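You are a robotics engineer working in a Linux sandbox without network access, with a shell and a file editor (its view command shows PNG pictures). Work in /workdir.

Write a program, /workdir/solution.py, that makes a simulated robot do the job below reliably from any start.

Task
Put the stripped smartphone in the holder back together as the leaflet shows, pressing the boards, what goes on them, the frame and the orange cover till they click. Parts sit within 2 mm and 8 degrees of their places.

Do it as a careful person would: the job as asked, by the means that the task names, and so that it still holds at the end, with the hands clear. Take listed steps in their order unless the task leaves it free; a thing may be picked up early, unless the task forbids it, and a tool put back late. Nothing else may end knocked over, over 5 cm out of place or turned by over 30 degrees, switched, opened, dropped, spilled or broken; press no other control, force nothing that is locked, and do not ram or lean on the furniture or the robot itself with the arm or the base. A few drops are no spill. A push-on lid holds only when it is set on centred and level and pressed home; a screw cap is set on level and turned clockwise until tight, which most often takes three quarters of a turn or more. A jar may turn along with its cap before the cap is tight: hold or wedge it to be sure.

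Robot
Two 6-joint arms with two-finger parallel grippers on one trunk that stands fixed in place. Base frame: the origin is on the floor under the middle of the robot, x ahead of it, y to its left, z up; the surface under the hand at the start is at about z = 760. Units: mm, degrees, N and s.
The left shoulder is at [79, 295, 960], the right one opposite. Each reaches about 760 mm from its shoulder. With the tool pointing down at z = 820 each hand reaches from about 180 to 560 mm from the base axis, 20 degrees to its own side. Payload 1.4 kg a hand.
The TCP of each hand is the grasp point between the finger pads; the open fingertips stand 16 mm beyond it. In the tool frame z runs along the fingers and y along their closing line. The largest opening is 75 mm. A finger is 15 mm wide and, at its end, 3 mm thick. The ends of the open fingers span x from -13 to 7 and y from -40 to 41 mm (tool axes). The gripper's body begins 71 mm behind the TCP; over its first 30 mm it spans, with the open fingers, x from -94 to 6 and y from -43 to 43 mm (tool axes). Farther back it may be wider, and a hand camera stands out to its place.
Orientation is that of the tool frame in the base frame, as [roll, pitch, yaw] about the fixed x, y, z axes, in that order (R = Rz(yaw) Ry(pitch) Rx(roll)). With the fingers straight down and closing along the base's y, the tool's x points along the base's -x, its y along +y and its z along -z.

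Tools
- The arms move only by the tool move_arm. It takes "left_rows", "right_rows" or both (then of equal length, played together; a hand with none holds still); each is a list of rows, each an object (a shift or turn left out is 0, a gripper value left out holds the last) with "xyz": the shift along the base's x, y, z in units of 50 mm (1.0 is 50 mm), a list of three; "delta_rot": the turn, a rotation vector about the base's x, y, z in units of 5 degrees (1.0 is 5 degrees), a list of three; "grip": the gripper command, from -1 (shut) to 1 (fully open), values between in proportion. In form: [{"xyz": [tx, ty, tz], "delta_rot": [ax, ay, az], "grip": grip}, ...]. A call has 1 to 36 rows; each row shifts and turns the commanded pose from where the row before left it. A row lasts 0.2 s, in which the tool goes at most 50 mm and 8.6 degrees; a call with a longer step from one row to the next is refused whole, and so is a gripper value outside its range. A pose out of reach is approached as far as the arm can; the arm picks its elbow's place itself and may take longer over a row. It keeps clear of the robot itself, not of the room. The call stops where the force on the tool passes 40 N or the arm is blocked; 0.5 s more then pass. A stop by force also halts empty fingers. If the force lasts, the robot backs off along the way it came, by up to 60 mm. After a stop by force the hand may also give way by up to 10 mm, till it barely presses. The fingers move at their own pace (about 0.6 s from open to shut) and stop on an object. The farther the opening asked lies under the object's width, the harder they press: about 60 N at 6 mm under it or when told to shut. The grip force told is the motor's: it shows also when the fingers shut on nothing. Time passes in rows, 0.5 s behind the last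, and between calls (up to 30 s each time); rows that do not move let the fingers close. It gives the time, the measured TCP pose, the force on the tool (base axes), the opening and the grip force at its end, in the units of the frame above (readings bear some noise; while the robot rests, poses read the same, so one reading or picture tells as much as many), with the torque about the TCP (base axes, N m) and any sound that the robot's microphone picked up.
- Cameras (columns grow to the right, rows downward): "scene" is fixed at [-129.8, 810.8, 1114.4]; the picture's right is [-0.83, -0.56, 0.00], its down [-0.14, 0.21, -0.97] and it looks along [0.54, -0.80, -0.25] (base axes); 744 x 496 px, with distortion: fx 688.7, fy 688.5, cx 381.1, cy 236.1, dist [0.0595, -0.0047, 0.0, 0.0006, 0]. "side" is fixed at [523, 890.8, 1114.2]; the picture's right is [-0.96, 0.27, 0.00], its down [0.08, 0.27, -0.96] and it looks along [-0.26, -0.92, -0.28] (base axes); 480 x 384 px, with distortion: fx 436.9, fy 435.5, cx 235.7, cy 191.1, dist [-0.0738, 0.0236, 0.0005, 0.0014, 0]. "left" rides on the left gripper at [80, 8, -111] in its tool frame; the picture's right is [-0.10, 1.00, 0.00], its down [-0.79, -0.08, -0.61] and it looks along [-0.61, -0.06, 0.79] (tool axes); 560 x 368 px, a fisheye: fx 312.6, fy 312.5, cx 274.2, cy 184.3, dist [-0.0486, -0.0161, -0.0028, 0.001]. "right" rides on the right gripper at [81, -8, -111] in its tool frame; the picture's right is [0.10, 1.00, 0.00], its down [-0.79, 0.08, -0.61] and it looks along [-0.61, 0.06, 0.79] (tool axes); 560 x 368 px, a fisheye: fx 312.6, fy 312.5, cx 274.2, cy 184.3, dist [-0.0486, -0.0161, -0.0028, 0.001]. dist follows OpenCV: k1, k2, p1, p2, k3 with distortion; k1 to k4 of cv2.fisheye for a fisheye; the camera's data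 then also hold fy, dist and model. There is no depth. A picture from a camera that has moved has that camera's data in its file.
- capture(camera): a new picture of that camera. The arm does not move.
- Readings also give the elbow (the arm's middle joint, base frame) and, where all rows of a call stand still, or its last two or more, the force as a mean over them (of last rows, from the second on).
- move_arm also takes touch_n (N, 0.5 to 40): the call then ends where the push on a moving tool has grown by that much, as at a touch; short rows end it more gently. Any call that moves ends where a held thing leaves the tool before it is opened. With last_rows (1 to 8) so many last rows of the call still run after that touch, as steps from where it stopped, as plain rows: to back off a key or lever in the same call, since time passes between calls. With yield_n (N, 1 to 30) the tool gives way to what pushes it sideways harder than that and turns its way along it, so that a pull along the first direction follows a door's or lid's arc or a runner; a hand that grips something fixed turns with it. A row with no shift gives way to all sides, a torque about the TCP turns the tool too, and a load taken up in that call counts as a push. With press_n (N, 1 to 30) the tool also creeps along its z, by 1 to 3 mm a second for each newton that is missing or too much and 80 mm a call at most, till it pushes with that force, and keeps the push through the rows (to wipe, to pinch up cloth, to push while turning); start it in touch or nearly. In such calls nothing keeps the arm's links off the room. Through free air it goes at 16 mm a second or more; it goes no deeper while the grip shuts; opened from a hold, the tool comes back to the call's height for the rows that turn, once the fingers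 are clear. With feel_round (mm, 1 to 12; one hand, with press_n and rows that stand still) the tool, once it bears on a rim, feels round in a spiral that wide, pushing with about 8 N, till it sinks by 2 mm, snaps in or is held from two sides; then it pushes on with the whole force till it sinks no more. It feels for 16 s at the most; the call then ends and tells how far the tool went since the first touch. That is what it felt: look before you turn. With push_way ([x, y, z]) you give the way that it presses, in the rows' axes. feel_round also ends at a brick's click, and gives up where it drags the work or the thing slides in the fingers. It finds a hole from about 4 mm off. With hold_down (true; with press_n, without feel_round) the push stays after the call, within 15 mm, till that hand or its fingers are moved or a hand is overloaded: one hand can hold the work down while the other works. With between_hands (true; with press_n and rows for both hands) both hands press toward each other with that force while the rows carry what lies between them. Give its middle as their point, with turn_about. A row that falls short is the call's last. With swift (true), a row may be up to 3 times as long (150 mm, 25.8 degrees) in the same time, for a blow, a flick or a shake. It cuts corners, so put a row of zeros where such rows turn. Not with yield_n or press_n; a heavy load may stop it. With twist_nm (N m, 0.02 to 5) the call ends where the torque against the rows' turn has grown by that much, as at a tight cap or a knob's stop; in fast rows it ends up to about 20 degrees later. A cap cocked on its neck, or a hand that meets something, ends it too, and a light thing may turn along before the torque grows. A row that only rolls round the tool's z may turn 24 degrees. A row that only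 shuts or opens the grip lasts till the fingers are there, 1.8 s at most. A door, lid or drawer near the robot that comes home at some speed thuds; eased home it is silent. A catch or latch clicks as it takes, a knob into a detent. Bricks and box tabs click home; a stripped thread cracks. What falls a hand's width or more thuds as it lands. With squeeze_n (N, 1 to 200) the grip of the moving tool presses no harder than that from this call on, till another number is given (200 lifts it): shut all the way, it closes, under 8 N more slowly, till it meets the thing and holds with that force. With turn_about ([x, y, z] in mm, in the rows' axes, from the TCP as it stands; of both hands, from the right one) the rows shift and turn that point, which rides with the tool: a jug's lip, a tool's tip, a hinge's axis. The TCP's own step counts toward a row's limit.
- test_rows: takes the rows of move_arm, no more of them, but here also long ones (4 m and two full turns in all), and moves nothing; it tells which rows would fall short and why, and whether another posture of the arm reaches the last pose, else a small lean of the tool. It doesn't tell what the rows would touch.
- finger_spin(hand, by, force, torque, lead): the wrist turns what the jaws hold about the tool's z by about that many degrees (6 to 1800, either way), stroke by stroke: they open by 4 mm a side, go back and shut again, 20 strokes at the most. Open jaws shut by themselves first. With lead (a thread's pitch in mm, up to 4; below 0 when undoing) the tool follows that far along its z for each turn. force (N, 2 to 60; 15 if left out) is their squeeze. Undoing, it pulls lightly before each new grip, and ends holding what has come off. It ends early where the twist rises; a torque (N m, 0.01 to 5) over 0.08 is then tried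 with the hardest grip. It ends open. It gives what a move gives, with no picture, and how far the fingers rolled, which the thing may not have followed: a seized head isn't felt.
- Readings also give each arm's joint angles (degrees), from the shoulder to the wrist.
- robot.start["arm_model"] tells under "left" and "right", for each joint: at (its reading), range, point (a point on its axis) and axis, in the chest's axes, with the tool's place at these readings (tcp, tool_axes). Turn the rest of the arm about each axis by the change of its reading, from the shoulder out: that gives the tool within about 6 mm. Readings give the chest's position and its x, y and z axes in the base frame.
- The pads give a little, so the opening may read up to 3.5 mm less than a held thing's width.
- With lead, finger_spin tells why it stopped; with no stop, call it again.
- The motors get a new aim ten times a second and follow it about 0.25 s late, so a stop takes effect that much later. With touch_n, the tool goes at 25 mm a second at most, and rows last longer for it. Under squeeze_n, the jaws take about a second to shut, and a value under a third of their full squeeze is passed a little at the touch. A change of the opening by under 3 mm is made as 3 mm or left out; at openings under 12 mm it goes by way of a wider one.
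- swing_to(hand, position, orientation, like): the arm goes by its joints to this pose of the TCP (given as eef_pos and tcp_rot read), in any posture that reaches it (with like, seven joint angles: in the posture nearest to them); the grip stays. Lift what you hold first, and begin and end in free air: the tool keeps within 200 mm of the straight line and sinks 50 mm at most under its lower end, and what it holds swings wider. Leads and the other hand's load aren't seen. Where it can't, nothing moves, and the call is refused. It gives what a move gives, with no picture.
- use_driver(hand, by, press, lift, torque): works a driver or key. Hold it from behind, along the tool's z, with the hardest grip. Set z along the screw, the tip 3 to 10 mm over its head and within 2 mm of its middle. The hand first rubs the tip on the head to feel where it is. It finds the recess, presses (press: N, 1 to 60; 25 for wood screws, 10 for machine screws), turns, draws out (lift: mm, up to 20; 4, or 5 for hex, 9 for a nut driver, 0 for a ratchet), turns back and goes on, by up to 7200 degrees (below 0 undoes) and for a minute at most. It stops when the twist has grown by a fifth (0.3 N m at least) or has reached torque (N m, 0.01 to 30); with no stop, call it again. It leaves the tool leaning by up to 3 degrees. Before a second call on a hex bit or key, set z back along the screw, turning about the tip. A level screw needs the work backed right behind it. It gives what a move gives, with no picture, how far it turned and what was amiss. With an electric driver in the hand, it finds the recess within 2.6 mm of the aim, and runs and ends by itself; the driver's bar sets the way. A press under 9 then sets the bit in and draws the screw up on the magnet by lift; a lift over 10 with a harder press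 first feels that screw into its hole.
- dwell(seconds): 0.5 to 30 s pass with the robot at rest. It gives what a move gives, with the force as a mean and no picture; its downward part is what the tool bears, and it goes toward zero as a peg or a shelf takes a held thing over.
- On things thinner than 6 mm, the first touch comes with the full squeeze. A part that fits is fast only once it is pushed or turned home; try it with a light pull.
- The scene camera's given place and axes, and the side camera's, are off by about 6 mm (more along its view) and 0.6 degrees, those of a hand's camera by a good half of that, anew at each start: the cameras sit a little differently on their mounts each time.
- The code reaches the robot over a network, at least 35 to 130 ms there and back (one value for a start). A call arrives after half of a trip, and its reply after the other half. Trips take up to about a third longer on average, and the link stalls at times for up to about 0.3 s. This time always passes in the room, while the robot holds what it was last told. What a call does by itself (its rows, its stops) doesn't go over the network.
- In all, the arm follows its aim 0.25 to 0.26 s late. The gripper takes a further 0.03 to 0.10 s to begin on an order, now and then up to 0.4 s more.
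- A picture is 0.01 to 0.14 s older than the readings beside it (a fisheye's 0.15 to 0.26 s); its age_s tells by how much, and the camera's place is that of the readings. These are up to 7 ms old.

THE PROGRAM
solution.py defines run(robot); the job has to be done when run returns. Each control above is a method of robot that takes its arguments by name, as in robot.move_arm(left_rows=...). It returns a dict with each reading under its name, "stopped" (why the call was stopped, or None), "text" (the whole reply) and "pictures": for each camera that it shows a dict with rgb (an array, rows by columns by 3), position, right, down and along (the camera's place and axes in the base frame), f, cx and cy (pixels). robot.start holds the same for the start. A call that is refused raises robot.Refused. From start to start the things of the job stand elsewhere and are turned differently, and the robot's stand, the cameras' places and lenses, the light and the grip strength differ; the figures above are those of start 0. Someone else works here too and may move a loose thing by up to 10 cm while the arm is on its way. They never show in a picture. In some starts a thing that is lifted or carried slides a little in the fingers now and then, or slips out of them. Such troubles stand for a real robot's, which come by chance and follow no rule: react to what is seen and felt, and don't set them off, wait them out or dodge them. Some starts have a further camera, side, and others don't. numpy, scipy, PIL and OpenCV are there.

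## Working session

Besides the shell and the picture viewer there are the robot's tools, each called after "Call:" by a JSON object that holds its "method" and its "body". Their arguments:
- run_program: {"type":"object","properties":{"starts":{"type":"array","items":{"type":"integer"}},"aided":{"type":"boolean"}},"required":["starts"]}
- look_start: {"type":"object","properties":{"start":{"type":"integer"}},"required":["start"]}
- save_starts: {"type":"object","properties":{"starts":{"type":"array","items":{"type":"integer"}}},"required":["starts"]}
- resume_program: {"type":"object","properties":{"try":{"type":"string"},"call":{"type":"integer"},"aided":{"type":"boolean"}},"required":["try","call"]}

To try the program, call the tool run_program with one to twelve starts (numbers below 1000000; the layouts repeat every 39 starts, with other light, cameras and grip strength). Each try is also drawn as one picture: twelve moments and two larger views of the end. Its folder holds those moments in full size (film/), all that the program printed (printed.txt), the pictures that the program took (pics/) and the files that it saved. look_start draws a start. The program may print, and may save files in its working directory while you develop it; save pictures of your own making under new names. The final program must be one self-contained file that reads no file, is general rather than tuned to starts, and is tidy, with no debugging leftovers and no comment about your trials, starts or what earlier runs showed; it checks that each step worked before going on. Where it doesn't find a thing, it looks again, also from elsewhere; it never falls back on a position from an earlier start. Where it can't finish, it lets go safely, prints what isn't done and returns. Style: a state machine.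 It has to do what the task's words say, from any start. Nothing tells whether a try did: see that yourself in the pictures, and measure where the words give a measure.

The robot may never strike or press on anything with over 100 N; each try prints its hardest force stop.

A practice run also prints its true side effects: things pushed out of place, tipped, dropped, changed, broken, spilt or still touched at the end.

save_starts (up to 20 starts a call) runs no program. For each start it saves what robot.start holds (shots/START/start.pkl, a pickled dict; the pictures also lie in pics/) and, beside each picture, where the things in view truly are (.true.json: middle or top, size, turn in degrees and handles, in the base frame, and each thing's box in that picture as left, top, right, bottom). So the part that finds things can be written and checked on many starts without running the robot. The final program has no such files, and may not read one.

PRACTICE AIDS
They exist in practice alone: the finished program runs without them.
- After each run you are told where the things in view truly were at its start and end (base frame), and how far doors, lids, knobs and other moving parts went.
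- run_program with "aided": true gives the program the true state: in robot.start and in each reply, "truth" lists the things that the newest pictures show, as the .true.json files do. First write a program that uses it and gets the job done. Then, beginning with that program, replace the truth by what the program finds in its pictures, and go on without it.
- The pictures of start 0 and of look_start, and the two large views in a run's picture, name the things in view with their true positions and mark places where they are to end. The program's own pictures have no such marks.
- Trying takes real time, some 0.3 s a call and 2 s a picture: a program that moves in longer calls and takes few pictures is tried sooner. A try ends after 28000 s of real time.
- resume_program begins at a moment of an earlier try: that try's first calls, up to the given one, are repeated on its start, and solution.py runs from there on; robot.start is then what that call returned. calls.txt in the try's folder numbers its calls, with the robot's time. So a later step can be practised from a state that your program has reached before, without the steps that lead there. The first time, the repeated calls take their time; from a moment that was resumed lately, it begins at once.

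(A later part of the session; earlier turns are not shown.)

```bash
cd /workdir/dev; cat src/35_find*
```

```text
# ---------------------------------------------------------------- finding parts

def over_mat(points):
    """How far points lie within the mat's outline (negative outside)."""
    x, y = points[..., 0], points[..., 1]
    return np.minimum(np.minimum(x - MAT[0], MAT[1] - x), np.minimum(y - MAT[2], MAT[3] - y))


def over_holder(point, margin=0.0):
    return bool(np.all(np.abs(point[:2]) < np.array(HOLDER[:2]) + margin))


class Drawing:
    """How a part at a pose looks from a place; project gives the pixels of points."""

    def __init__(self, part, placed, eye, project, margin):
        pixels = project(apply(placed, part.points))
        self.corner = np.floor(pixels.min(0)).astype(int) - margin
        self.size = np.ceil(pixels.max(0)).astype(int) + margin + 1 - self.corner
        self.fine = 3 if self.size.max() < 80 else 1
        pixels = np.rint(16 * ((pixels - self.corner + 0.5) * self.fine - 0.5)).astype(np.int32)
        self.faces = np.zeros(self.size[::-1] * self.fine, np.uint8)      # the face at each spot, counted from one
        sights = apply(inverse(placed), eye) - part.points[part.starts[:-1]]
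        for face in np.flatnonzero((sights * part.normals).sum(1) > 0):
            cv2.fillPoly(self.faces, [pixels[part.starts[face]:part.starts[face + 1]]],
                         int(face) + 1 if part.paints[face] else 0, shift=4)

    def painted(self, values, blur):
        """The picture of a row of values for each face, blurred like a camera's."""
        image = np.vstack([0 * values[0], values]).astype(np.float32)[self.faces]
        return cv2.GaussianBlur(cv2.resize(image, self.size, interpolation=cv2.INTER_AREA), (0, 0), blur)


class Backdrop(enum.Enum):
    """What a part is seen against."""
    BENCH, PHONE, ANYTHING = range(3)


def compare(view, seen, part, placed, shifts, backdrop=Backdrop.BENCH):
    """The evidence in a view for a part at a pose moved by each of these shifts, and how much of it is seen.

    It is the mean log odds of its pixels against their showing the backdrop; without one, their mean likeness.
    On the bench, pixels close round it that don't look like the bench speak against it.
    """
    middle, on_bench = apply(placed, part.middle), backdrop is Backdrop.BENCH
    centre = view.pixels(middle + np.pad(shifts, ((1, 0), (0, 3 - shifts.shape[1]))))
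    scale = view.focal[0] / np.linalg.norm(middle - view.eye)
    drawing = Drawing(part, placed, view.eye, view.pixels, round(3 * scale) + 2)
    columns, rows = (start + np.arange(size) for start, size in zip(drawing.corner, drawing.size))
    bare, plain = view.bare if on_bench else (np.full_like(view.shades, 0.7), None)
    ground = bare.take(rows, 0, mode="clip").take(columns, 1, mode="clip")
    lit = np.clip((part.normals @ placed[2, :3] - 0.15) / 0.7, 0, 1)[:, None]
    shine = part.looks[:, 3:]
    aside = 0.19 - 0.12 * shine + (0.13 + 0.14 * shine) * cv2.mean(ground)[:3]      # the light on upright faces
    doubt = lit * (0.13 + 0.12 * shine) + (1 - lit) * 0.35 + 0.6 * lit * (1 - lit)
    image = drawing.painted(np.hstack([part.looks[:, :3] * (lit + (1 - lit) * aside), 0 * lit + 1, doubt]), 0.9)
    if over_mat(apply(placed, part.corners)).max() < 1 and over_mat(middle + unit(view.eye - middle)) > over_mat(middle):
        image *= ~view.mat.take(rows, 0, mode="clip").take(columns, 1, mode="clip")[..., None]      # it lies behind the mat's edge
    share = image[..., 3:4]
    expected = tint(image[..., :3] + (1 - share) * ground)
    slope = cv2.magnitude(*(cv2.Sobel(expected, -1, *way, ksize=1) for way in ((1, 0), (0, 1))))
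    spread = cv2.magnitude((image[..., 4:] + 0.15 * (1 - share)) * np.float32([1, 0.2, 0.14]), 0.3 * slope)
    stride = 1 + int(math.sqrt(share.sum() / 250))
    chosen = (rows[:, None] % stride == 0) & (columns % stride == 0)
    inner = chosen & (share[..., 0] > (0.4 if on_bench else 0.8))
    offsets = np.rint(centre[1:] - centre[0]).astype(int)

    def spots(where):
        v, u = np.nonzero(where)
        return np.ravel_multi_index((rows[v] + offsets[:, 1:], columns[u] + offsets[:, :1]), seen.shape, "clip")

    at = spots(inner)
    change, spread = view.tints.reshape(-1, 3).take(at, 0) - expected[inner], spread[inner]
    shown, count, clutter = seen.take(at), max(inner.sum(), 1), 0
    if backdrop is Backdrop.PHONE:      # the hand shades the phone, and the phone shines
        spread = spread * np.float32([1.5, 1, 1])
        like = 0.45 * np.log(0.1 + likeness(change, spread) / spread.prod(1) / (150 + view.usual.take(at)))
    elif on_bench:
        like = 0.45 * np.log(0.1 + likeness(change, spread) / spread.prod(1) / (150 + 3000 * plain.take(at)))
        outside = cv2.distanceTransform(np.uint8(share < 0.3), cv2.DIST_L2, 3)
        about = spots(chosen & (outside > 1.5) & (outside < 1.5 + 2.5 * scale))
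        clutter = (1.0 if part.small else 0.4) * (seen.take(about) * np.maximum(1 - 3 * plain.take(about), 0)).sum(1)
    else:
        like = likeness(change, spread)
    return ((shown * like).sum(1) - clutter) / count, shown.sum(1) / count


class Chart:
    """The whole bench from straight above, pieced together from many views."""

    CELL, ORIGIN, HEIGHT = 2.0, np.array([-226.0, -380.0]), 4.0

    def __init__(self, sights):
        x, y = np.arange(self.ORIGIN[0], 104, self.CELL), np.arange(self.ORIGIN[1], -self.ORIGIN[1], self.CELL)
        grid = np.stack(np.broadcast_arrays(x[:, None], y[None], self.HEIGHT), -1)
        total, mixed = 1e-9, 0.0
        for view, seen in sights:
            pixels = view.pixels(grid)
            layers = view.colours(pixels, np.dstack([view.tints, 1 - view.bare[1]]).astype(np.float32))
            weight = view.colours(pixels, np.float32(seen)) * (200 / np.linalg.norm(grid - view.eye, axis=2)[..., None]) ** 6
            total, mixed = total + weight, mixed + weight * layers
        self.seen = total[..., 0] > 0.002
        self.tints, self.strange = np.float32(mixed / total)[..., :3], np.float32((mixed / total)[..., 3] * self.seen)

    def peaks(self, scores, least, apart, count):
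        """The cells with the highest scores."""
        scores, cells = scores.copy(), []
        while len(cells) < count and scores.max() > least:
            cells.append(np.unravel_index(scores.argmax(), scores.shape))
            cv2.circle(scores, tuple(map(int, cells[-1][::-1])), round(apart / self.CELL), -1.0, -1)
        return cells

    def specks(self, count):
        """Where something small may lie."""
        smooth = cv2.GaussianBlur(self.strange, (0, 0), 4 / self.CELL)
        xx, xy, yy = (cv2.Sobel(smooth, -1, *order, ksize=3) for order in ((2, 0), (1, 1), (0, 2)))
        roundness = -(xx + yy) / 2 - 0.8 * np.hypot((xx - yy) / 2, xy)
        return [self.ORIGIN + self.CELL * np.array(cell) for cell in self.peaks(roundness, 0.035, 9, count)]

    def likely_lies(self, part):
        """Where a large part may lie, and at which bearings."""
        paints, scores = {paint for paint in part.paints if paint}, []
        layers = [np.float32(self.seen * (2 * likeness(self.tints - tint(paint.rgb), (0.3, 0.06, 0.045)) + self.strange - 1.5))
                  for paint in paints] + [-0.5 * self.strange]
        bearings = np.arange(0, 360 / part.symmetry, 12)
        for bearing in bearings:
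            drawing = Drawing(part, turn("z", bearing), 1e5 * UP, lambda points: points[:, 1::-1] / self.CELL, 4)
            masks = [drawing.painted(np.equal(part.paints, paint)[:, None], 0.3) for paint in paints]
            outside = cv2.distanceTransform(np.uint8(sum(masks) < 0.3), cv2.DIST_L2, 3)
            score = sum(cv2.filter2D(layer, -1, mask, anchor=(-drawing.corner).tolist(), borderType=cv2.BORDER_CONSTANT)
                        for layer, mask in zip(layers, masks + [np.float32((outside > 1.5) & (outside < 3.5))]))
            scores.append(score / np.sum(masks))
        return [(self.ORIGIN + self.CELL * np.array(cell), bearings[np.argmax(scores, 0)[cell]])
                for cell in self.peaks(np.max(scores, 0), -0.3, 0.7 * part.radius, 3)]


def levels_at(part, place, reach):
    """The heights of what may bear a part near a place; None stands for leaning on the mat's edge."""
    depth = over_mat(np.asarray(place))
    return ([0.0] * int(depth > -reach) + [TABLE_Z] * int(depth < reach - min(part.half))
            + [None] * int(-part.radius - reach < depth < reach) + [STAND_Z] * int(part.on_stand and depth > 0))


def resting(part, facing, place, level):
    """The pose of a part with this rotation whose middle is over a place."""
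    rotation, corners = facing[:3, :3], part.corners - part.middle
    if level is None:
        beyond = np.array([MAT[0] - place[0], place[0] - MAT[1], MAT[2] - place[1], place[1] - MAT[3]])
        outward = np.array([[-1, 0, 0], [1, 0, 0], [0, -1, 0], [0, 1, 0]])[beyond.argmax()]
        extent, thickness, tilt = (corners @ rotation.T @ outward).max(), (corners @ rotation[2]).max(), 0.0
        for _ in range(4):
            tilt = min(50 * DEG, math.atan2(-TABLE_Z, beyond.max() + extent * math.cos(tilt) - thickness * math.sin(tilt)))
        rotation, level = spin(np.cross(UP, outward), tilt) @ rotation, TABLE_Z
    return shift(place[0], place[1], level - (corners @ rotation[2]).min()) @ pose(rotation) @ shift(*-part.middle)


@dataclass
class Find:
    score: float
    pose: np.ndarray
    level: float


def sights_of(views, hidden):
    """Each view with the pixels in which it shows the bench, and not one of these things."""
    return [(view, view.free & view.bench & ~view.behind(hidden)) for view in views]


def best_sights(sights, part, place, count=3):
    ring = np.array([[place[0] + x, place[1] + y, 3.0] for x, y in itertools.product(np.linspace(-0.6, 0.6, 3) * part.radius, repeat=2)])
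    merits = [view.shows(view.pixels(ring), seen).mean() * (200 / np.linalg.norm(view.eye - ring[4])) ** 2 for view, seen in sights]
    return [sights[i] for i in np.argsort(merits)[::-1][:count] if merits[i] > 0.25 * max(merits) > 0]


def search(sights, part, around, reach, bearings, swing, facing, level, hopeless=-math.inf):
    """The best pose of a part within reach of a place and within a swing of these bearings, and the evidence for it."""
    step = np.clip(min(part.half) / 3, 1.4, 4)
    spread = step * np.arange(-(reach // step), reach // step + 1)
    shifts = np.stack(np.meshgrid(spread, spread), -1).reshape(-1, 2)
    fine = np.stack(np.meshgrid(*[np.linspace(-1, 1, 5)] * 2), -1).reshape(-1, 2)
    around = np.array(around[:2], float)
    for some, slack in ((1, 0.4), (2, 0.2), (4, 0)):
        poses = [resting(part, turn("z", bearing) @ facing, around, level) for bearing in bearings]
        scores, shares = np.array([np.sum([compare(*sight, part, placed, shifts) for sight in sights[:some]], axis=0)
                                   for placed in poses]).swapaxes(0, 1)
        scores /= np.maximum(shares, 0.8)
        bonus = 0.1 * part.on_stand * np.cos(part.symmetry * DEG * np.array([[heading(placed)] for placed in poses]))
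        scores += bonus
        i, j = np.unravel_index(scores.argmax(), scores.shape)
        around += shifts[j]
        found = Find(scores[i, j], shift(*shifts[j]) @ poses[i], level)
        if found.score < hopeless - slack:
            break
        bearings, shifts = bearings[i] + swing * np.array([-0.67, 0, 0.67]), step * fine
        step, swing = step / 2.5, swing / 3
    if len(sights) > 1 and found.score > hopeless - 0.25:      # each view may be a little off
        shifts = 1.8 * fine
        scores, shares = np.array([compare(*sight, part, found.pose, shifts) for sight in sights[:4]]).swapaxes(0, 1)
        best = np.arange(len(scores)), (scores - 0.025 * (shifts ** 2).sum(1)).argmax(1)
        found.score = (scores - 0.025 * (shifts ** 2).sum(1))[best].sum() / max(shares[best].sum(), 0.8) + bonus[i, 0]
    depth = over_mat(around)
    if level == 0 and depth < -1.5 or level is None and depth > 2.5 or level == TABLE_Z and depth > 2 - min(*part.half, part.height / 2):
        found.score -= 0.3      # it couldn't lie so
    return found


def search_lies(sights, part, place, bearing, least, prejudice):
    """The best way for a part to lie near a place; the plain ways are preferred, upright by so much."""
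    best, reach = Find(least, None, None), 5 if part.small else 10
    for facing, level in itertools.product(part.facings(prejudice < math.inf), levels_at(part, place, reach) if sights else []):
        span = 360 / part.symmetry if abs(facing[2, 2]) > 0.5 else 360
        bearings, swing = (np.arange(0, span, 30), 15) if part.small else (bearing + np.array([-6, 0, 6]), 3)
        find = search(sights, part, place, reach, bearings, swing, facing, level, best.score)
        find.score -= (prejudice if facing[2, 2] < 0.5 else 0) + min(0.08, prejudice) * (level is None)
        find.score -= 0.2 * (part.on_stand and level != STAND_Z)
        if DEBUG > 1: print("     ", part.name, place, facing[2, :3], level, round(find.score, 2))  # dev
        best = max(best, find, key=lambda f: f.score)
    return best


def silhouette(part, placed):
    """A part's corners, with a margin."""
    return apply(placed, part.corners + np.sign(part.corners - part.middle) * [1, 1, 0.4] * (1.2 + part.radius / 30))


def on_stand(part, placed):
    return part.on_stand and bool(abs(placed[2, 3] - STAND_Z) < 1)


SURVEY_ROUNDS = ((0.6, False, math.inf), (0.45, True, math.inf), (-0.4, True, 0.15))


def take_stock(views, parts, hidden, shunned, rounds, near=None):
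    """Finds these parts in the views, anywhere or near a place; shunned are (part, place) pairs that have proved wrong.

    Each round has the least score that counts, whether small parts are sought, and the prejudice for upright ones.
    """
    found, hidden = {}, list(hidden)
    for least, small, prejudice in rounds:
        missing = [part for part in parts if part not in found and (small or not part.small)]
        if not missing:
            continue
        sights, offers = sights_of(views, hidden), []
        chart = Chart(sights)
        specks = [(place, 0) for place in chart.specks(len(missing) + 7)]
        for part in missing:
            lies = specks if part.small else chart.likely_lies(part)
            if near is not None:
                lies = [lie for lie in lies if np.linalg.norm(lie[0] - near) < 15] or [(near, 0)] * int(part.small)
            for place, bearing in lies:
                find = search_lies(best_sights(sights, part, place), part, place, bearing, least, prejudice)
                find.score -= 0.3 * sum(other is part and np.linalg.norm(place - at) < 10 for other, at in shunned)
                if DEBUG and find.pose is not None: print(prejudice, part.name, place, round(find.score, 2), find.level, find.pose[2, :3])  # dev
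                offers += [(find, part)] * int(find.score > least)
        for find, part in sorted(offers, key=lambda offer: -offer[0].score):
            plumb = apply(find.pose, part.middle) + np.outer(np.arange(-9, 10), UP)
            if part not in found and all(gap_to(plumb, [(other.pose, p.blocks)]) > 1 for p, other in found.items()):
                found[part] = find
                hidden += [silhouette(part, find.pose)] + [apply(find.pose, part.stand_corners)] * on_stand(part, find.pose)
    return found


DEBUG, DUMP = False, []  # dev


def fit_part(views, part, start, information, reaches=(3, 2, 1.5), expected=None):
    sights = [(view, part.edges_from(apply(inverse(start), view.eye))) for view in views]
    return fit_edges(sights, start, information, reaches, expected)


def lying(placed, rise, tilt):
    """Information matrix of a part that lies on something, with its height and tilt known so well."""
    to_outer = np.kron(np.eye(2), placed[:3, :3])
    return to_outer.T @ certainty((2, 2, rise), (tilt, tilt, 8)) @ to_outer


def lies_flat(placed):
    return np.abs(placed[2, :3]).max() > math.cos(1.5 * DEG)


def lies_plainly(part, placed):
    """Upright and, if it is small, clear of the mat's edge."""
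    return placed[2, 2] > math.cos(1.5 * DEG) and (not part.small or over_mat(placed[:3, 3]) > 6)


def fit_lying(views, part, start):
    """The pose of a part on the bench, from a rough one."""
    if not lies_flat(start):
        return fit_part(views, part, start, lying(start, 1.2, 8 if part.small else 3), (4, 3, 2, 1.5)).pose
    flat = fit_part(views, part, start, lying(start, 0.03, 0.05))
    free = flat if part.small else fit_part(views, part, flat.pose, lying(start, 2, 3), (6, 4, 2.5, 1.5))
    return free.pose if free.matched > 1.15 * flat.matched + 5 else flat.pose


def resemblance(views, part, placed):
    """From 0 to 1: how well the pictures' colours match those of a part at a pose."""
    like, seen = np.sum([compare(view, view.free, part, placed, np.zeros((1, 2)), Backdrop.ANYTHING) for view in views], axis=0)[:, 0]
    return like / (seen + 1e-6)


def best_fit(views, part, expected, information, nudges):
    """The best of several edge fits, begun at these shifts from where a part is expected."""
    fits = [fit_part(views, part, expected @ shift(*nudge), information, (2.5, 1.5, 1.5), expected) for nudge in nudges]
    for fit in fits:
        fit.resemblance = resemblance(views, part, fit.pose)
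    return max(fits, key=lambda f: (f.share + 0.1) * (f.resemblance + 0.1) * (1 - 0.01 * apart(expected, f.pose)[0] ** 2))


def blur(view, point):
    """How much less surely a view tells a point's x and y than a steep one does."""
    sight = unit(view.eye - point)
    return 1 + max(0.0, 0.7 / sight[2] - 1) * np.abs(unit(sight[:2]))


def evidence_on_phone(views, part, placed, shifts=np.zeros((1, 3))):
    scores, shares = np.sum([compare(view, view.free, part, placed, shifts, Backdrop.PHONE) for view in views], axis=0)
    return scores / np.maximum(shares, 0.8)


def find_on_phone(views, part, expected, reach=9.0):
    """A part that lies as expected on the phone, or within reach of there and a little higher; gives its pose and a score."""
    step, swing = np.clip(min(part.half) / 3, 1.3, 3), min(15, 120 / part.radius)
    spread = step * np.arange(-(reach // step), reach // step + 1)
    shifts = np.array(list(itertools.product(spread, spread, (0, 1.2, 2.4, 4))))
    bearings = [bearing for bearing in swing * np.arange(-3, 4) if -180 < bearing * part.symmetry <= 180]
    poses = [expected @ turn("z", bearing) for bearing in bearings]
    scores = np.array([evidence_on_phone(views, part, placed, shifts) for placed in poses])
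    starts = [expected]
    for _ in range(3):
        i, j = np.unravel_index(scores.argmax(), scores.shape)
        starts.append(shift(*shifts[j]) @ poses[i])
        scores[max(i - 1, 0):i + 2, np.linalg.norm(shifts - shifts[j], axis=1) < 1.5 * step] = -math.inf
    fits = [fit_part(views, part, start, certainty(1.5, min(8, 100 / part.radius)), (3, 2, 1.5, 1.5)) for start in starts]
    fits.append(fit_part(views, part, expected, certainty((0.3, 0.3, 0.05), (0.1, 0.1, min(2, 15 / part.radius))), (2, 1.5, 1.5)))
    scores = np.array([evidence_on_phone(views, part, fit.pose)[0] + fit.share for fit in fits])
    favoured = scores[-1] + (0.22 if part.small else 0.08) * (not part.clicks) > scores.max()      # a free fit always matches a little better
    log("  fits", scores, tw(inverse(expected) @ fits[scores.argmax()].pose))  # dev
    return fits[-1 if favoured else scores.argmax()].pose, scores.max()
```

```bash
cd /workdir/dev; cat src/70_job*
```

```text
# ---------------------------------------------------------------- the job

class State(enum.Enum):
    CALIBRATE, SURVEY, NEXT, EXAMINE, PLAN, PICK, LAY_DOWN, INSERT, CHECK, RUB, PRESS, REVIEW, AUDIT, RECOVER, \
        FINISH, DONE = range(16)


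SQUEEZE = 45
NUDGES = np.array([(0, 0, 0), (2, 0, 0), (-2, 0, 0), (0, 2, 0), (0, -2, 0), (2, 2, 0), (2, -2, 0), (-2, 2, 0), (-2, -2, 0)], float)
DRAG_LOAD = 4.0
MOST_SETBACKS = 12
SURVEY_STOPS = (((-90, 0, 0, 0), (-70, 110, 0, -10), (-70, 250, 15, -10), (-150, 260, 0, -15), (-150, 100, -20, -15),
                 (-40, 30, -30, 20)),
                ((-150, 20, 20, -10), (-20, 80, -45, 0), (10, 190, -20, 5), (-20, 310, 20, 0), (-130, 330, 30, -10),
                 (-160, 180, 0, -20)))      # the left hand's x, y, bearing and lean


class Job:
    """The state machine: each state is a method that returns the next one."""

    def __init__(self, robot):
        self.robot, self.bench = robot, Bench()
        self.sounds = Counter()
        self.arms = [Arm(robot, name, self.sounds) for name in ("left", "right")]
        self.planners, self.setbacks, self.layings = {}, Counter(), Counter()
        self.part = self.hold = None
        self.held = None        # the part's pose in the hand
        self.doubtful = set()       # the parts whose lie has to be seen from near by
        self.touches = []       # what the fingertips have done to the part since it was set down
        self.snaps = {}     # how many clicks had been heard when each part was picked
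        self.springs = 0        # how often it has clicked and sprung out again under the fingertips
        self.audited = True     # whether the parts that don't click have been looked at since the last one went in
        self.suspects = None        # the parts still to be pressed again, after one was heard to come out
        self.unexplained = 0        # clicks that stayed missing even so
        self.examined = None, 0.0       # the part last seen from near by, and how surely
        self.lost_at = None     # where to look first for a part whose place is unknown
        self.shunned = []       # parts with places where they only seemed to be
        self.surveys = 0
        self.views = []

    def run(self):
        state = State.CALIBRATE
        while state is not State.DONE:
            log(f"== {state.name} {self.part and self.part.name} t {self.robot.t} cpu {time.process_time():.0f}")  # dev
            try:
                state = getattr(self, state.name.lower())()
            except (Trouble, self.robot.Refused) as trouble:
                log("TROUBLE", trouble, self.arm.reply["stopped"])  # dev
                state = self.setback(State.RECOVER) if state is not State.FINISH else State.DONE
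        left = [part.name for part in self.bench.parts if part not in self.bench.seated]
        left += ["a part that came unclicked"] * (self.unexplained > 0)
        print("Not done: " + ", ".join(left) if left else "The phone is assembled.")

    def setback(self, then):
        self.setbacks[self.part] += 1
        return then if self.setbacks[self.part] <= MOST_SETBACKS else State.FINISH

    @property
    def planner(self):
        if self.part not in self.planners:
            self.planners[self.part] = Planner(self.bench, self.arms, self.part)
        return self.planners[self.part]

    @property
    def due(self):
        return next((part for part in self.bench.parts if part not in self.bench.seated), None)

    @property
    def spare_clicks(self):
        """How many more parts are fast, by the sounds, than are taken for seated."""
        return self.sounds["snap"] - self.sounds["pop"] + self.unexplained - sum(part.clicks for part in self.bench.seated)

    @property
    def may_be_fast(self):
        """Whether the part has clicked since it was picked; it mustn't be pulled at then."""
        return self.part.clicks and self.sounds["snap"] > self.snaps.get(self.part, math.inf)

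    # -- looking

    def use(self, arm):
        if arm is not self.arm:
            self.arm.park()
        self.arm = arm
        return arm

    def look(self):
        cargo = [apply(self.held, self.part.corners)] if self.arm.gripped else []
        view = self.arm.locate(self.arm.capture(), BENCH_EDGES, cargo)
        keep(view, self)  # dev
        return view

    def look_round(self, point, views, count):
        """Adds pictures of a point from other sides till there are so many."""
        def cost(option):
            effort, arm, _, sight = option
            nearest = max((sight @ unit(view.eye - point) for view in views), default=0)
            return effort + 3 * (arm is not self.arm) + 0.12 * max(0, 50 - math.acos(min(nearest, 1)) / DEG)

        while len(views) < count:
            options = viewpoints(self.arms, point, 31 if over_holder(point, 45) else 14)
            if not options:
                raise Trouble("there is nowhere to look from")
            _, arm, q, _ = min(options, key=cost)
            self.use(arm).travel(q, FULL_OPENING)
            views = views + [self.look()]
            views[-1].target = point
        return views

    def sight(self, part, views):
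        """How a part lies at or near its seat (None if it doesn't show there), and the views that tell."""
        goal = self.bench.seat(part)
        for count, least in ((2, 0.25), (4, 0.08)):
            views = self.look_round(apply(goal, part.middle), views, count)
            placed, score = find_on_phone(views, part, goal)
            log(f"  sight {part.name} score {score:.2f}", tw(inverse(goal) @ placed))  # dev
            for view in views: view.part = placed  # dev
            if score > least + 0.02 * apart(goal, placed)[0]:
                return placed, views
        return None, views

    def others(self, parts):
        """The outlines of the holder and of all but these parts."""
        stands = [apply(placed, part.stand_corners) for part, placed in self.bench.stands.items() if part not in parts]
        return [HOLDER_CORNERS, KNOB_CORNERS, *stands, *(silhouette(part, placed) for part, placed in self.bench.poses.items()
                                                         if part not in parts)]

    def spot(self, views, expected, reach):
        """The part's pose, if it lies as expected and within reach of there."""
        part, middle = self.part, apply(expected, self.part.middle)
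        if over_holder(middle):
            nudges = [(x, y, 0) for x, y in itertools.product((-2, 0, 2), repeat=2)]
            fit = best_fit(views, part, expected, certainty((2, 2, 0.4), (2, 2, 5)), nudges)
            log("  spot on holder", fit.share, fit.resemblance, tw(inverse(expected) @ fit.pose))  # dev
            return fit.pose if fit.share > 0.3 else None
        sights, swing = best_sights(sights_of(views, self.others([part])), part, middle), min(6, 80 / part.radius)
        find = sights and search(sights, part, middle, reach, swing * np.arange(-4, 5, 2), swing, expected,
                                 apply(expected, part.corners)[:, 2].min())
        log("  spot", find and find.score, find and tw(inverse(expected) @ find.pose))  # dev
        if not find or find.score < 0.1:
            return None
        if part.small and quarter_turns(expected) != 1:
            flipped = find.pose @ shift(*part.middle) @ turn("x", 180) @ shift(*-part.middle)
            evidence = [compare(*sights[0], part, placed, np.zeros((1, 2)))[0][0] for placed in (find.pose, flipped)]
            if evidence[1] > evidence[0] + 0.1:
                log("  flipped?", evidence)  # dev
                return None
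        return fit_lying(views, part, find.pose)

    def fit_held(self, views, slide, rise):
        """Refines the part's pose in the fingers, where it may have slid and risen by about so much."""
        closing, up = self.held[1, :3], (self.arm.hand @ self.held)[2, :3]
        along = unit(np.cross(closing, up))
        axes = np.array([along, closing, np.cross(along, closing)])
        to_axes = np.kron(np.eye(2), axes)
        information = to_axes.T @ certainty((slide, 0.3, rise), (0.6, 1.5, 0.8)) @ to_axes
        nudges = np.outer((0, 1.3, -1.3, 2.6, -2.6), axes[2]) if rise > 0.5 else np.zeros((1, 3))
        fit = best_fit([self.arm.inside(view) for view in views], self.part, self.held, information, nudges)
        log(f"  held share {fit.share:.2f} like {fit.resemblance:.2f}", tw(inverse(self.held) @ fit.pose))  # dev
        self.held = fit.pose
        views[-1].part = views[-1].hand @ self.held  # dev
        return fit

    def settle_held(self, view, point, low, high):
        """Moves the held part along the line of sight, on which a picture says least, till a point of it is between two heights."""
        there = apply(view.hand @ self.held, point)
        sight = unit(there - view.eye)
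        change = np.clip(there[2], low, high) - there[2]
        self.held = inverse(view.hand) @ shift(*(sight * np.clip(change / sight[2], -3, 3))) @ view.hand @ self.held
        if change: log("  settled", change)  # dev

    def tour(self, arm, stops):
        """Pictures over an arm's side of the bench, with the fingers at several openings."""
        views = []
        for x, y, bearing, lean in stops:
            postures = (arm.reach(hand_pose((x, y * arm.side, 100), bearing * arm.side, lean + more)) for more in (0, 10, 20, 30))
            q = next((q for q in postures if q is not None), None)
            if q is not None:
                self.use(arm).travel(q, (70, 20, 45)[len(views) % 3])
                views.append(arm.capture())
        return views

    # -- states: finding things

    def calibrate(self):
        """Finds the mat, and learns how each hand and its camera truly stand."""
        pictures = self.robot.start["pictures"]
        if self.setbacks[None]:
            pictures = {name: self.robot.capture(camera=name)["pictures"][name] for name in pictures}
        mat = find_mat([View(picture) for picture in pictures.values()])
        if mat is None:
            for arm in self.arms:
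                arm.play(arm.ramp([arm.aim + (arm.rest - arm.aim) / 3]))
            return self.setback(State.CALIBRATE)
        for arm in self.arms[::-1]:
            arm.base = inverse(mat)
            arm.park()
        for arm in self.arms:
            views = self.tour(arm, SURVEY_STOPS[0])
            arm.find_mount(views)
            self.views += [arm.locate(view, BENCH_EDGES) for view in views]
        for view in self.views: keep(view, self)  # dev
        return State.SURVEY

    def survey(self):
        """Looks for all loose parts over the whole bench."""
        bench = self.bench
        if self.surveys:
            self.views = [arm.locate(view, BENCH_EDGES) for arm in sorted(self.arms, key=lambda arm: arm is not self.arm)
                          for view in self.tour(arm, SURVEY_STOPS[self.surveys % 2])]
            for view in self.views: keep(view, self)  # dev
        self.surveys += 1
        loose = [part for part in bench.parts if part not in bench.seated]
        found = take_stock(self.views, loose, self.others(loose), self.shunned, SURVEY_ROUNDS)
        for part, find in found.items():
            log(f"  found {part.name} {find.score:.2f} {find.level}", tw(find.pose))  # dev
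            bench.note(part, find.pose)
        self.doubtful = {part for part, find in found.items() if find.score < 0.45 or not lies_plainly(part, find.pose)}
        return State.NEXT

    def next(self):
        if self.spare_clicks < 0:
            return State.REVIEW
        self.part, self.suspects = self.due, None
        if self.part is None:
            return State.FINISH
        if self.part.clicks and not self.audited:
            return State.AUDIT
        return State.PLAN if self.part in self.bench.poses else self.setback(State.SURVEY)

    def audit(self):
        """Makes sure that work beside them has left the small parts that don't click in their pockets."""
        bench, views, self.audited = self.bench, [], True
        for part in [part for part in bench.seated if part.small and not part.clicks]:
            views = [view for view in views if np.linalg.norm(view.target - part.seat[:3, 3]) < 45]
            placed, views = self.sight(part, views)
            if placed is None or not sits_well(part, to_twist(inverse(bench.seat(part)) @ placed)):
                self.part, self.touches, self.hold = part, [], None
                bench.seated.remove(part)
                del self.planners[part]
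                return self.setback(State.CHECK)
        return State.NEXT

    def review(self):
        """Takes up again, nearest first, the parts that may have been heard to come out."""
        bench = self.bench
        if self.suspects is None:
            fast = [part for part in bench.seated if part.clicks]
            here = apply(self.arm.hand, TIP)
            self.suspects = fast[-1:] if fast[-1].shell else \
                sorted(fast, key=lambda part: np.linalg.norm((bench.seat(part)[:3, 3] - here)[:2]) + part.radius)
        if not self.suspects:
            self.unexplained += 1
            return State.NEXT
        self.part, self.touches, self.springs = self.suspects.pop(0), [], 0
        bench.seated.remove(self.part)
        return State.CHECK

    def examine(self):
        """Looks at the part from near by, or for it round where it was last."""
        part, bench = self.part, self.bench
        point = self.lost_at = apply(bench.poses.pop(part), part.middle) if part in bench.poses else self.lost_at
        views = self.look_round(point, [], 3)
        rivals = [other for other in bench.parts if other.small and part.small and other is not part
                  and (other in self.doubtful or other not in bench.poses)]
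        hidden, least = self.others([part, *rivals]), max(-0.05 - 0.03 * self.setbacks[part], -0.2) + 0.3 * (not part.small)
        found = take_stock(views, [part, *rivals], hidden, [], [(least, True, 0.04)], point[:2])
        if part not in found or found[part].score < 0.2:
            found |= take_stock(views, [part], self.others([part]), [], [(0.4, True, 0.04)])
        for other, find in found.items():
            log(f"  examined {other.name} {find.score:.2f} {find.level}", tw(find.pose))  # dev
            if other is part or find.score > 0.2:
                bench.note(other, fit_lying(views, other, find.pose))
                self.doubtful.add(other)
        if part not in found:
            self.shunned.append((part, point[:2]))
            log("  not here", point)  # dev
            return self.setback(State.NEXT)
        for view in views: view.part = bench.poses[part]  # dev
        if np.linalg.norm(apply(bench.poses[part], part.middle) - point) > 25:
            return self.setback(State.EXAMINE)
        self.doubtful.discard(part)
        self.examined = part, found[part].score
        return State.PLAN

    def plan(self):
< truncated lines 289-333 >
...)
                return self.setback(State.RECOVER)
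            standing_out = apply(inverse(self.held), tip_corners(grasp.grip.width))[:, 2].min()
            log("  shut", arm.opening - grasp.grip.width, "out", standing_out, grasp.grip.floor)  # dev
            if hold.laid is not None or standing_out > grasp.grip.floor - 1.2 - 0.15 * attempt or attempt == 3:
                break
            if not lies_plainly(part, placed) or over_holder(placed[:3, 3]):      # it can't be let go here
                self.hold = hold = self.planner.lay_down([replace(hold, cost=0.0)]) or hold
                break
            placed = shift(*(arm.hand @ self.held)[:2, 3] - placed[:2, 3]) @ placed
            arm.grip(hold.opening, 10)     # it has ridden up between the fingers
        del self.bench.poses[part]
        self.lost_at = None
        arm.lift(HOVER)
        return State.INSERT if hold.laid is None else State.LAY_DOWN

    def refine(self, placed):
        """The part's pose from a new picture, given one that is nearly right."""
        view = self.look()
        fit = best_fit([view], self.part, placed, lying(placed, 0.03, 0.05 if lies_flat(placed) else 2), 0.6 * NUDGES[:5])
        log(f"  near share {fit.share:.2f} like {fit.resemblance:.2f}", tw(inverse(placed) @ fit.pose))  # dev
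        view.part = fit.pose  # dev
        return fit.pose if fit.share > 0.2 else placed

    def shut_on(self, placed):
        """Shuts the fingers on the part and sees how it sits in them; tells whether they hold it."""
        arm, grasp = self.arm, self.hold.grasp
        self.held = inverse(grasp.hand)
        self.held[[0, 2], 3] = (inverse(arm.hand) @ placed)[[0, 2], 3]
        arm.clicked, self.snaps[self.part] = False, self.sounds["snap"]
        arm.grip(0, SQUEEZE)
        if arm.reply["stopped"] or arm.squeeze < 12 or not -3.6 < arm.opening - grasp.grip.width < 1.2:
            log("  missed", arm.opening - grasp.grip.width, arm.squeeze, arm.reply["stopped"])  # dev
            arm.grip(self.hold.opening, 10)
            return False
        arm.gripped = arm.opening
        self.fit_held([self.look()], 0.15, 1.5)
        return True

    def let_go(self, spare):
        """Eases off, opens by a little and rises; gives the part's pose as it was let go."""
        arm, width = self.arm, self.hold.grasp.grip.width
        arm.gripped = None
        if arm.clicked:     # a firm grip would lever it out again
            arm.play([arm.aim], 0, squeeze_n=2)
        arm.ease()
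        placed, before = arm.hand @ self.held, arm.hand
        for _ in range(3):      # a smaller change of the opening would go by way of a wider one
            arm.grip(min(max(width + spare, arm.opening + 3.5), FULL_OPENING), 10)
            log("  opened", arm.opening - width, arm.squeeze, arm.hand[:3, 3] - before[:3, 3], dict(self.sounds))  # dev
            if arm.squeeze < 6 and arm.opening > width + 1:
                break
        arm.lift(18)
        self.touches, self.springs = [], 0
        return placed

    def lay_down(self):
        part, hold, arm = self.part, self.hold, self.arm
        if hold.laid is None:
            self.hold = hold = self.planner.lay_down([replace(hold, cost=0.0)])
            if hold is None:
                raise Trouble("there is no room to lay the part down")
        hand = hold.laid @ hold.grasp.hand
        arm.travel(arm.joints_for(shift(z=HOVER) @ hand))
        self.look()
        arm.servo(shift(z=6) @ hand, (3, 3, 2), 2)
        arm.land(apply(arm.hand @ self.held, part.corners)[:, 2].min(), 1.0)
        middle = apply(self.let_go(hold.opening - hold.grasp.grip.width), part.middle)
        self.bench.poses[part] = resting(part, hold.settled, middle, 0.0)
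        if hold.grasp.laying and abs(hold.grasp.lean) > 42:
            self.doubtful.add(part)
        self.layings[part] += 1
        return self.setback(State.NEXT) if self.layings[part] > 3 else State.NEXT

    def land_corner(self, corner, wanted, accept):
        """Sets a point of the held part down over its seat; gives by how much it is off, if that is accepted."""
        part, arm, goal = self.part, self.arm, self.bench.seat(self.part)
        outward = (goal @ inverse(self.held))[:2, 2]
        bias = -3.5 * max(0.0, np.linalg.norm(outward) - 0.35) * unit(outward)      # a leaning hand lands farther out
        arm.servo(shift(z=part.rim + 4.5) @ goal @ wanted @ inverse(self.held), (1.5, 1.5, 2), 1.2, apply(self.held, corner))
        self.views = self.views[-1:] + [self.look()]
        self.fit_held(self.views, 0.6, 0.6)
        for _ in range(3):
            point = apply(self.held, corner)
            arm.servo(goal @ shift(*bias, part.rim + 1.6) @ wanted @ inverse(self.held), (0.7, 0.7, 1.1),
                      np.clip(30 / part.radius, 0.35, 1), point)
            hover = apply(inverse(goal) @ arm.hand, point) - apply(wanted, corner)  # dev
            arm.land(apply(inverse(goal) @ arm.hand, point)[2], part.rim + 0.5, point)
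            view = self.look()
            self.settle_held(view, corner, goal[2, 3] - 0.3, math.inf)
            placed = inverse(goal) @ view.hand @ self.held
            miss = apply(placed, corner) - apply(wanted, corner)
            view.part = goal @ placed  # dev
            log("  landed", arm.count, hover, "->", miss, f"yaw {heading(placed):.1f}")  # dev
            if accept(miss[:2], heading(placed)):
                return miss[:2]
            bias -= 0.5 * np.clip(miss[:2], -2, 2)
            arm.lift(part.rim + 2.5 - miss[2])
        return None

    def drag(self, point, way, room, first):
        """Draws a point of the hand along x and y in turn, this far to a wall each; tells whether the walls held it."""
        arm, axes = self.arm, self.bench.seat(self.part)[:3, :3]
        start, pull = apply(arm.hand, point), np.array([0, 0, -DRAG_LOAD])
        arm.bear([axes @ pull], point)
        for axis in (first, 1 - first):
            trace = []  # dev
            for force in np.arange(1.8, 7.5, 0.8):
                pull[axis] = way[axis] * force
                arm.bear([axes @ pull], point)
                beyond = way * (axes.T @ (apply(arm.hand, point) - start))[:2] - room
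                trace.append(beyond[axis])  # dev
                if beyond.max() > 5.5 or beyond.min() < -room.max() - 4:
                    log("  slid", axis, np.array(trace), beyond)  # dev
                    return False
                if beyond[axis] > 0.5 * force + 0.3:
                    break
            log("  dragged", axis, np.array(trace))  # dev
            pull[axis] = way[axis] * 2.0
        arm.bear([axes @ pull], point)
        return True

    def seek(self, way, first):
        """One try at getting the held part into its seat; tells whether it seems to be in."""
        part, arm, goal = self.part, self.arm, self.bench.seat(self.part)
        inward, short = way * part.guide.value, np.abs(part.shortfall)
        wanted = entry(part, way, self.hold.raised)
        if part.guide is Guide.NOTHING:
            return self.land_corner(np.zeros(3), wanted, lambda miss, yaw: np.abs(miss).max() < 1.3
                                    and abs(yaw) * DEG * part.radius < 0.7) is not None
        corner = np.array([*way * part.half, 0])
        miss = self.land_corner(corner, wanted, lambda miss, _: np.all((inward * miss < short - 0.6) & (inward * miss > -2.6)))
        point = apply(self.held, corner)
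        if miss is None or not self.drag(point, inward, short - inward * miss, first):
            return False
        view = self.look()
        view.part = view.hand @ self.held  # dev
        off, doubt = (apply(inverse(goal) @ view.hand, point) - corner) * [*inward, 1], blur(view, goal[:3, 3])
        log("  cornered", way, off, f"yaw {heading(inverse(goal) @ view.hand @ self.held):.1f}")  # dev
        if np.any(off[:2] < -1.5 * doubt) or np.any(off[:2] > 2.2 * doubt):
            return False
        if self.hold.raised:        # the far side will drop in as it is let go
            return True
        level = pose(goal[:3, :3], apply(arm.hand, point) - goal[:3, :3] @ corner - 0.5 * UP) @ inverse(self.held)
        stops = arm.line(level, point)
        pull = 1.5 if part.guide is Guide.LID else 2.5 + 1.2 * (off[:2] < -0.8)     # a lid would draw the phone along
        push = goal[:3, :3] @ [*pull * inward, -6]
        arm.bear([push] * len(stops), point, stops)
        arm.bear([push, -6 * UP], self.held[:3, 3])
        view = self.look()
        view.part = view.hand @ self.held  # dev
        place = (inverse(goal) @ view.hand @ self.held)[:3, 3]
        log("  level", tw(inverse(goal) @ view.hand @ self.held))  # dev
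        riding = place[2] - off[2] > (2.5 if part.clicks else 0.95)
        return arm.clicked or not riding and np.all(np.abs(place[:2]) < 2.0 * doubt)

    def push_home(self, point):
        """Presses ever harder till it clicks."""
        for forces in ((10, 14, 18, 21, 24), (24, 27, 30, 32)):
            if not self.arm.clicked:
                with contextlib.suppress(Blocked):
                    self.arm.bear([-force * UP for force in forces], point)
                log("  pressed", self.arm.force, self.arm.clicked, apply(self.arm.hand, point) - self.bench.seat(self.part)[:3, 3])  # dev

    def insert(self):
        part, hold, arm, goal = self.part, self.hold, self.arm, self.bench.seat(self.part)
        arm.travel(arm.joints_for(shift(z=part.rim + 10) @ goal @ turn("y", -hold.raised) @ hold.grasp.hand))
        self.views = [self.look()]
        log("  q", arm.q / DEG)  # dev
        for attempt in range(5):
            first = 0 if part.shell else attempt % 2
            if self.seek(hold.ways[attempt % len(hold.ways)], first) or self.may_be_fast:
                firm = part.clicks and not part.thin and not hold.raised
                if firm:
                    self.push_home(self.held[:3, 3])
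                if self.may_be_fast or not firm or attempt:
                    return self.release()
            arm.lift(part.rim + 5)
        self.planner.blame(hold)
        return self.setback(State.LAY_DOWN)

    def release(self):
        """Lets go of the part over its seat."""
        self.bench.poses[self.part] = self.bench.seat(self.part)
        self.let_go(self.planner.widest(self.hold.grasp))
        return State.CHECK

    def check(self):
        """Sees how the part lies after it was let go over its seat, and what is still to be done to it."""
        part, arm, goal = self.part, self.arm, self.bench.seat(self.part)
        if self.may_be_fast and self.spare_clicks > 0:
            return self.seated()
        arm.grip(min(2 * part.radius + 40, FULL_OPENING), SQUEEZE)
        placed, _ = self.sight(part, [self.look()])
        off = np.zeros(6) if placed is None else to_twist(inverse(goal) @ placed)
        aside, pressed = np.abs(off[:2]).max(), self.touches[-1:] == [State.PRESS]
        if self.may_be_fast and (not part.small if placed is None else aside < 1.8):
            return self.seated() if pressed and self.springs != 1 else State.PRESS
        if placed is None:
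            return self.setback(State.EXAMINE)
        self.bench.poses[part] = placed
        if not part.clicks and sits_well(part, off):
            return self.seated()
        swing = abs(off[5]) * (part.symmetry <= 4)
        if swing < min(10, 120 / part.radius) * DEG and len(self.touches) < 4:
            ends = aside + swing * part.radius * part.long * (not part.shell)
            if part.clicks and ends < (2.0 if part.guide is not Guide.POCKET and not part.thin else 1.3) and not pressed:
                return State.PRESS
            if part.guide is Guide.POCKET and aside < min(3.5, 0.65 * min(part.half)) and self.touches.count(State.RUB) < 2:
                return State.RUB
        if self.hold:
            self.planner.blame(self.hold)
        return self.setback(State.PLAN)

    def seated(self):
        self.bench.poses[self.part] = self.bench.seat(self.part)
        self.bench.seated.append(self.part)
        self.audited &= self.part.clicks
        return State.NEXT

    def touch(self, state):
        """Sets the fingertips lightly on the part as it lies over its seat; gives the point of the hand that bears."""
        part, placed = self.part, self.bench.seat(self.part)
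        self.touches.append(state)
        placed[:2, 3] = self.bench.poses[part][:2, 3]
        arm, hand, point = self.planner.press_pose(placed)
        self.use(arm).travel(arm.joints_for(shift(z=8) @ hand), part.press_opening)
        self.look()
        arm.servo(shift(z=4) @ hand, (1, 1, 1.2), 1, point)
        arm.clicked = False
        arm.land(apply(arm.hand, point)[2] - apply(hand, point)[2], 2.7, point)
        return point

    def rub(self):
        """Draws a part that rides on its seat's rim into the seat with the fingertips."""
        off = to_twist(inverse(self.bench.seat(self.part)) @ self.bench.poses[self.part])
        lean = off[:2] + 0.5 * self.part.half * [-off[4], off[3]]       # it rides up on the side to which it is off
        way, point = -lean / np.abs(lean).max(), self.touch(State.RUB)
        start = apply(self.arm.hand, point)
        for force in (1.5, 2.3, 3.1, 3.9, 4.7):
            self.arm.bear([[*force * way, -DRAG_LOAD]], point)
            log("  rubbed", way, apply(self.arm.hand, point) - start)  # dev
            if np.linalg.norm((apply(self.arm.hand, point) - start)[:2]) > 3.5:
                break
        self.arm.lift(18)
        return State.CHECK

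    def press(self):
        """Presses the part home with the fingertips."""
        before = self.sounds["snap"]
        self.push_home(self.touch(State.PRESS))
        self.arm.lift(18)
        self.springs = self.springs + 1 if self.sounds["snap"] > before and not self.arm.clicked else 0
        if self.springs > 1:        # so it is loose, and may be picked again
            self.snaps[self.part] = self.sounds["snap"]
        return State.CHECK

    def recover(self):
        """Gets the hand free after something went wrong."""
        part, arm = self.part, self.arm
        if arm.gripped and self.may_be_fast:
            return self.release()
        if self.lost_at is None and not arm.gripped:
            self.lost_at = apply(arm.hand, TIP) * [1, 1, 0]
        if apply(arm.hand, TIP)[2] < 45:
            arm.lift(15)
        if arm.gripped:
            self.planner.blame(self.hold)
            self.hold = replace(self.hold, laid=None)
            return State.LAY_DOWN
        if part in self.bench.poses and over_holder(self.bench.poses[part][:3, 3]):
            return State.CHECK
        return State.EXAMINE if part else State.CALIBRATE

    def finish(self):
        """Lets go of whatever is held, low over the bench, and clears the hands away."""
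        arm = self.arm
        if arm.gripped:
            self.lay_down()
        arm.park()
        return State.DONE


def run(robot):
    Job(robot).run()
```

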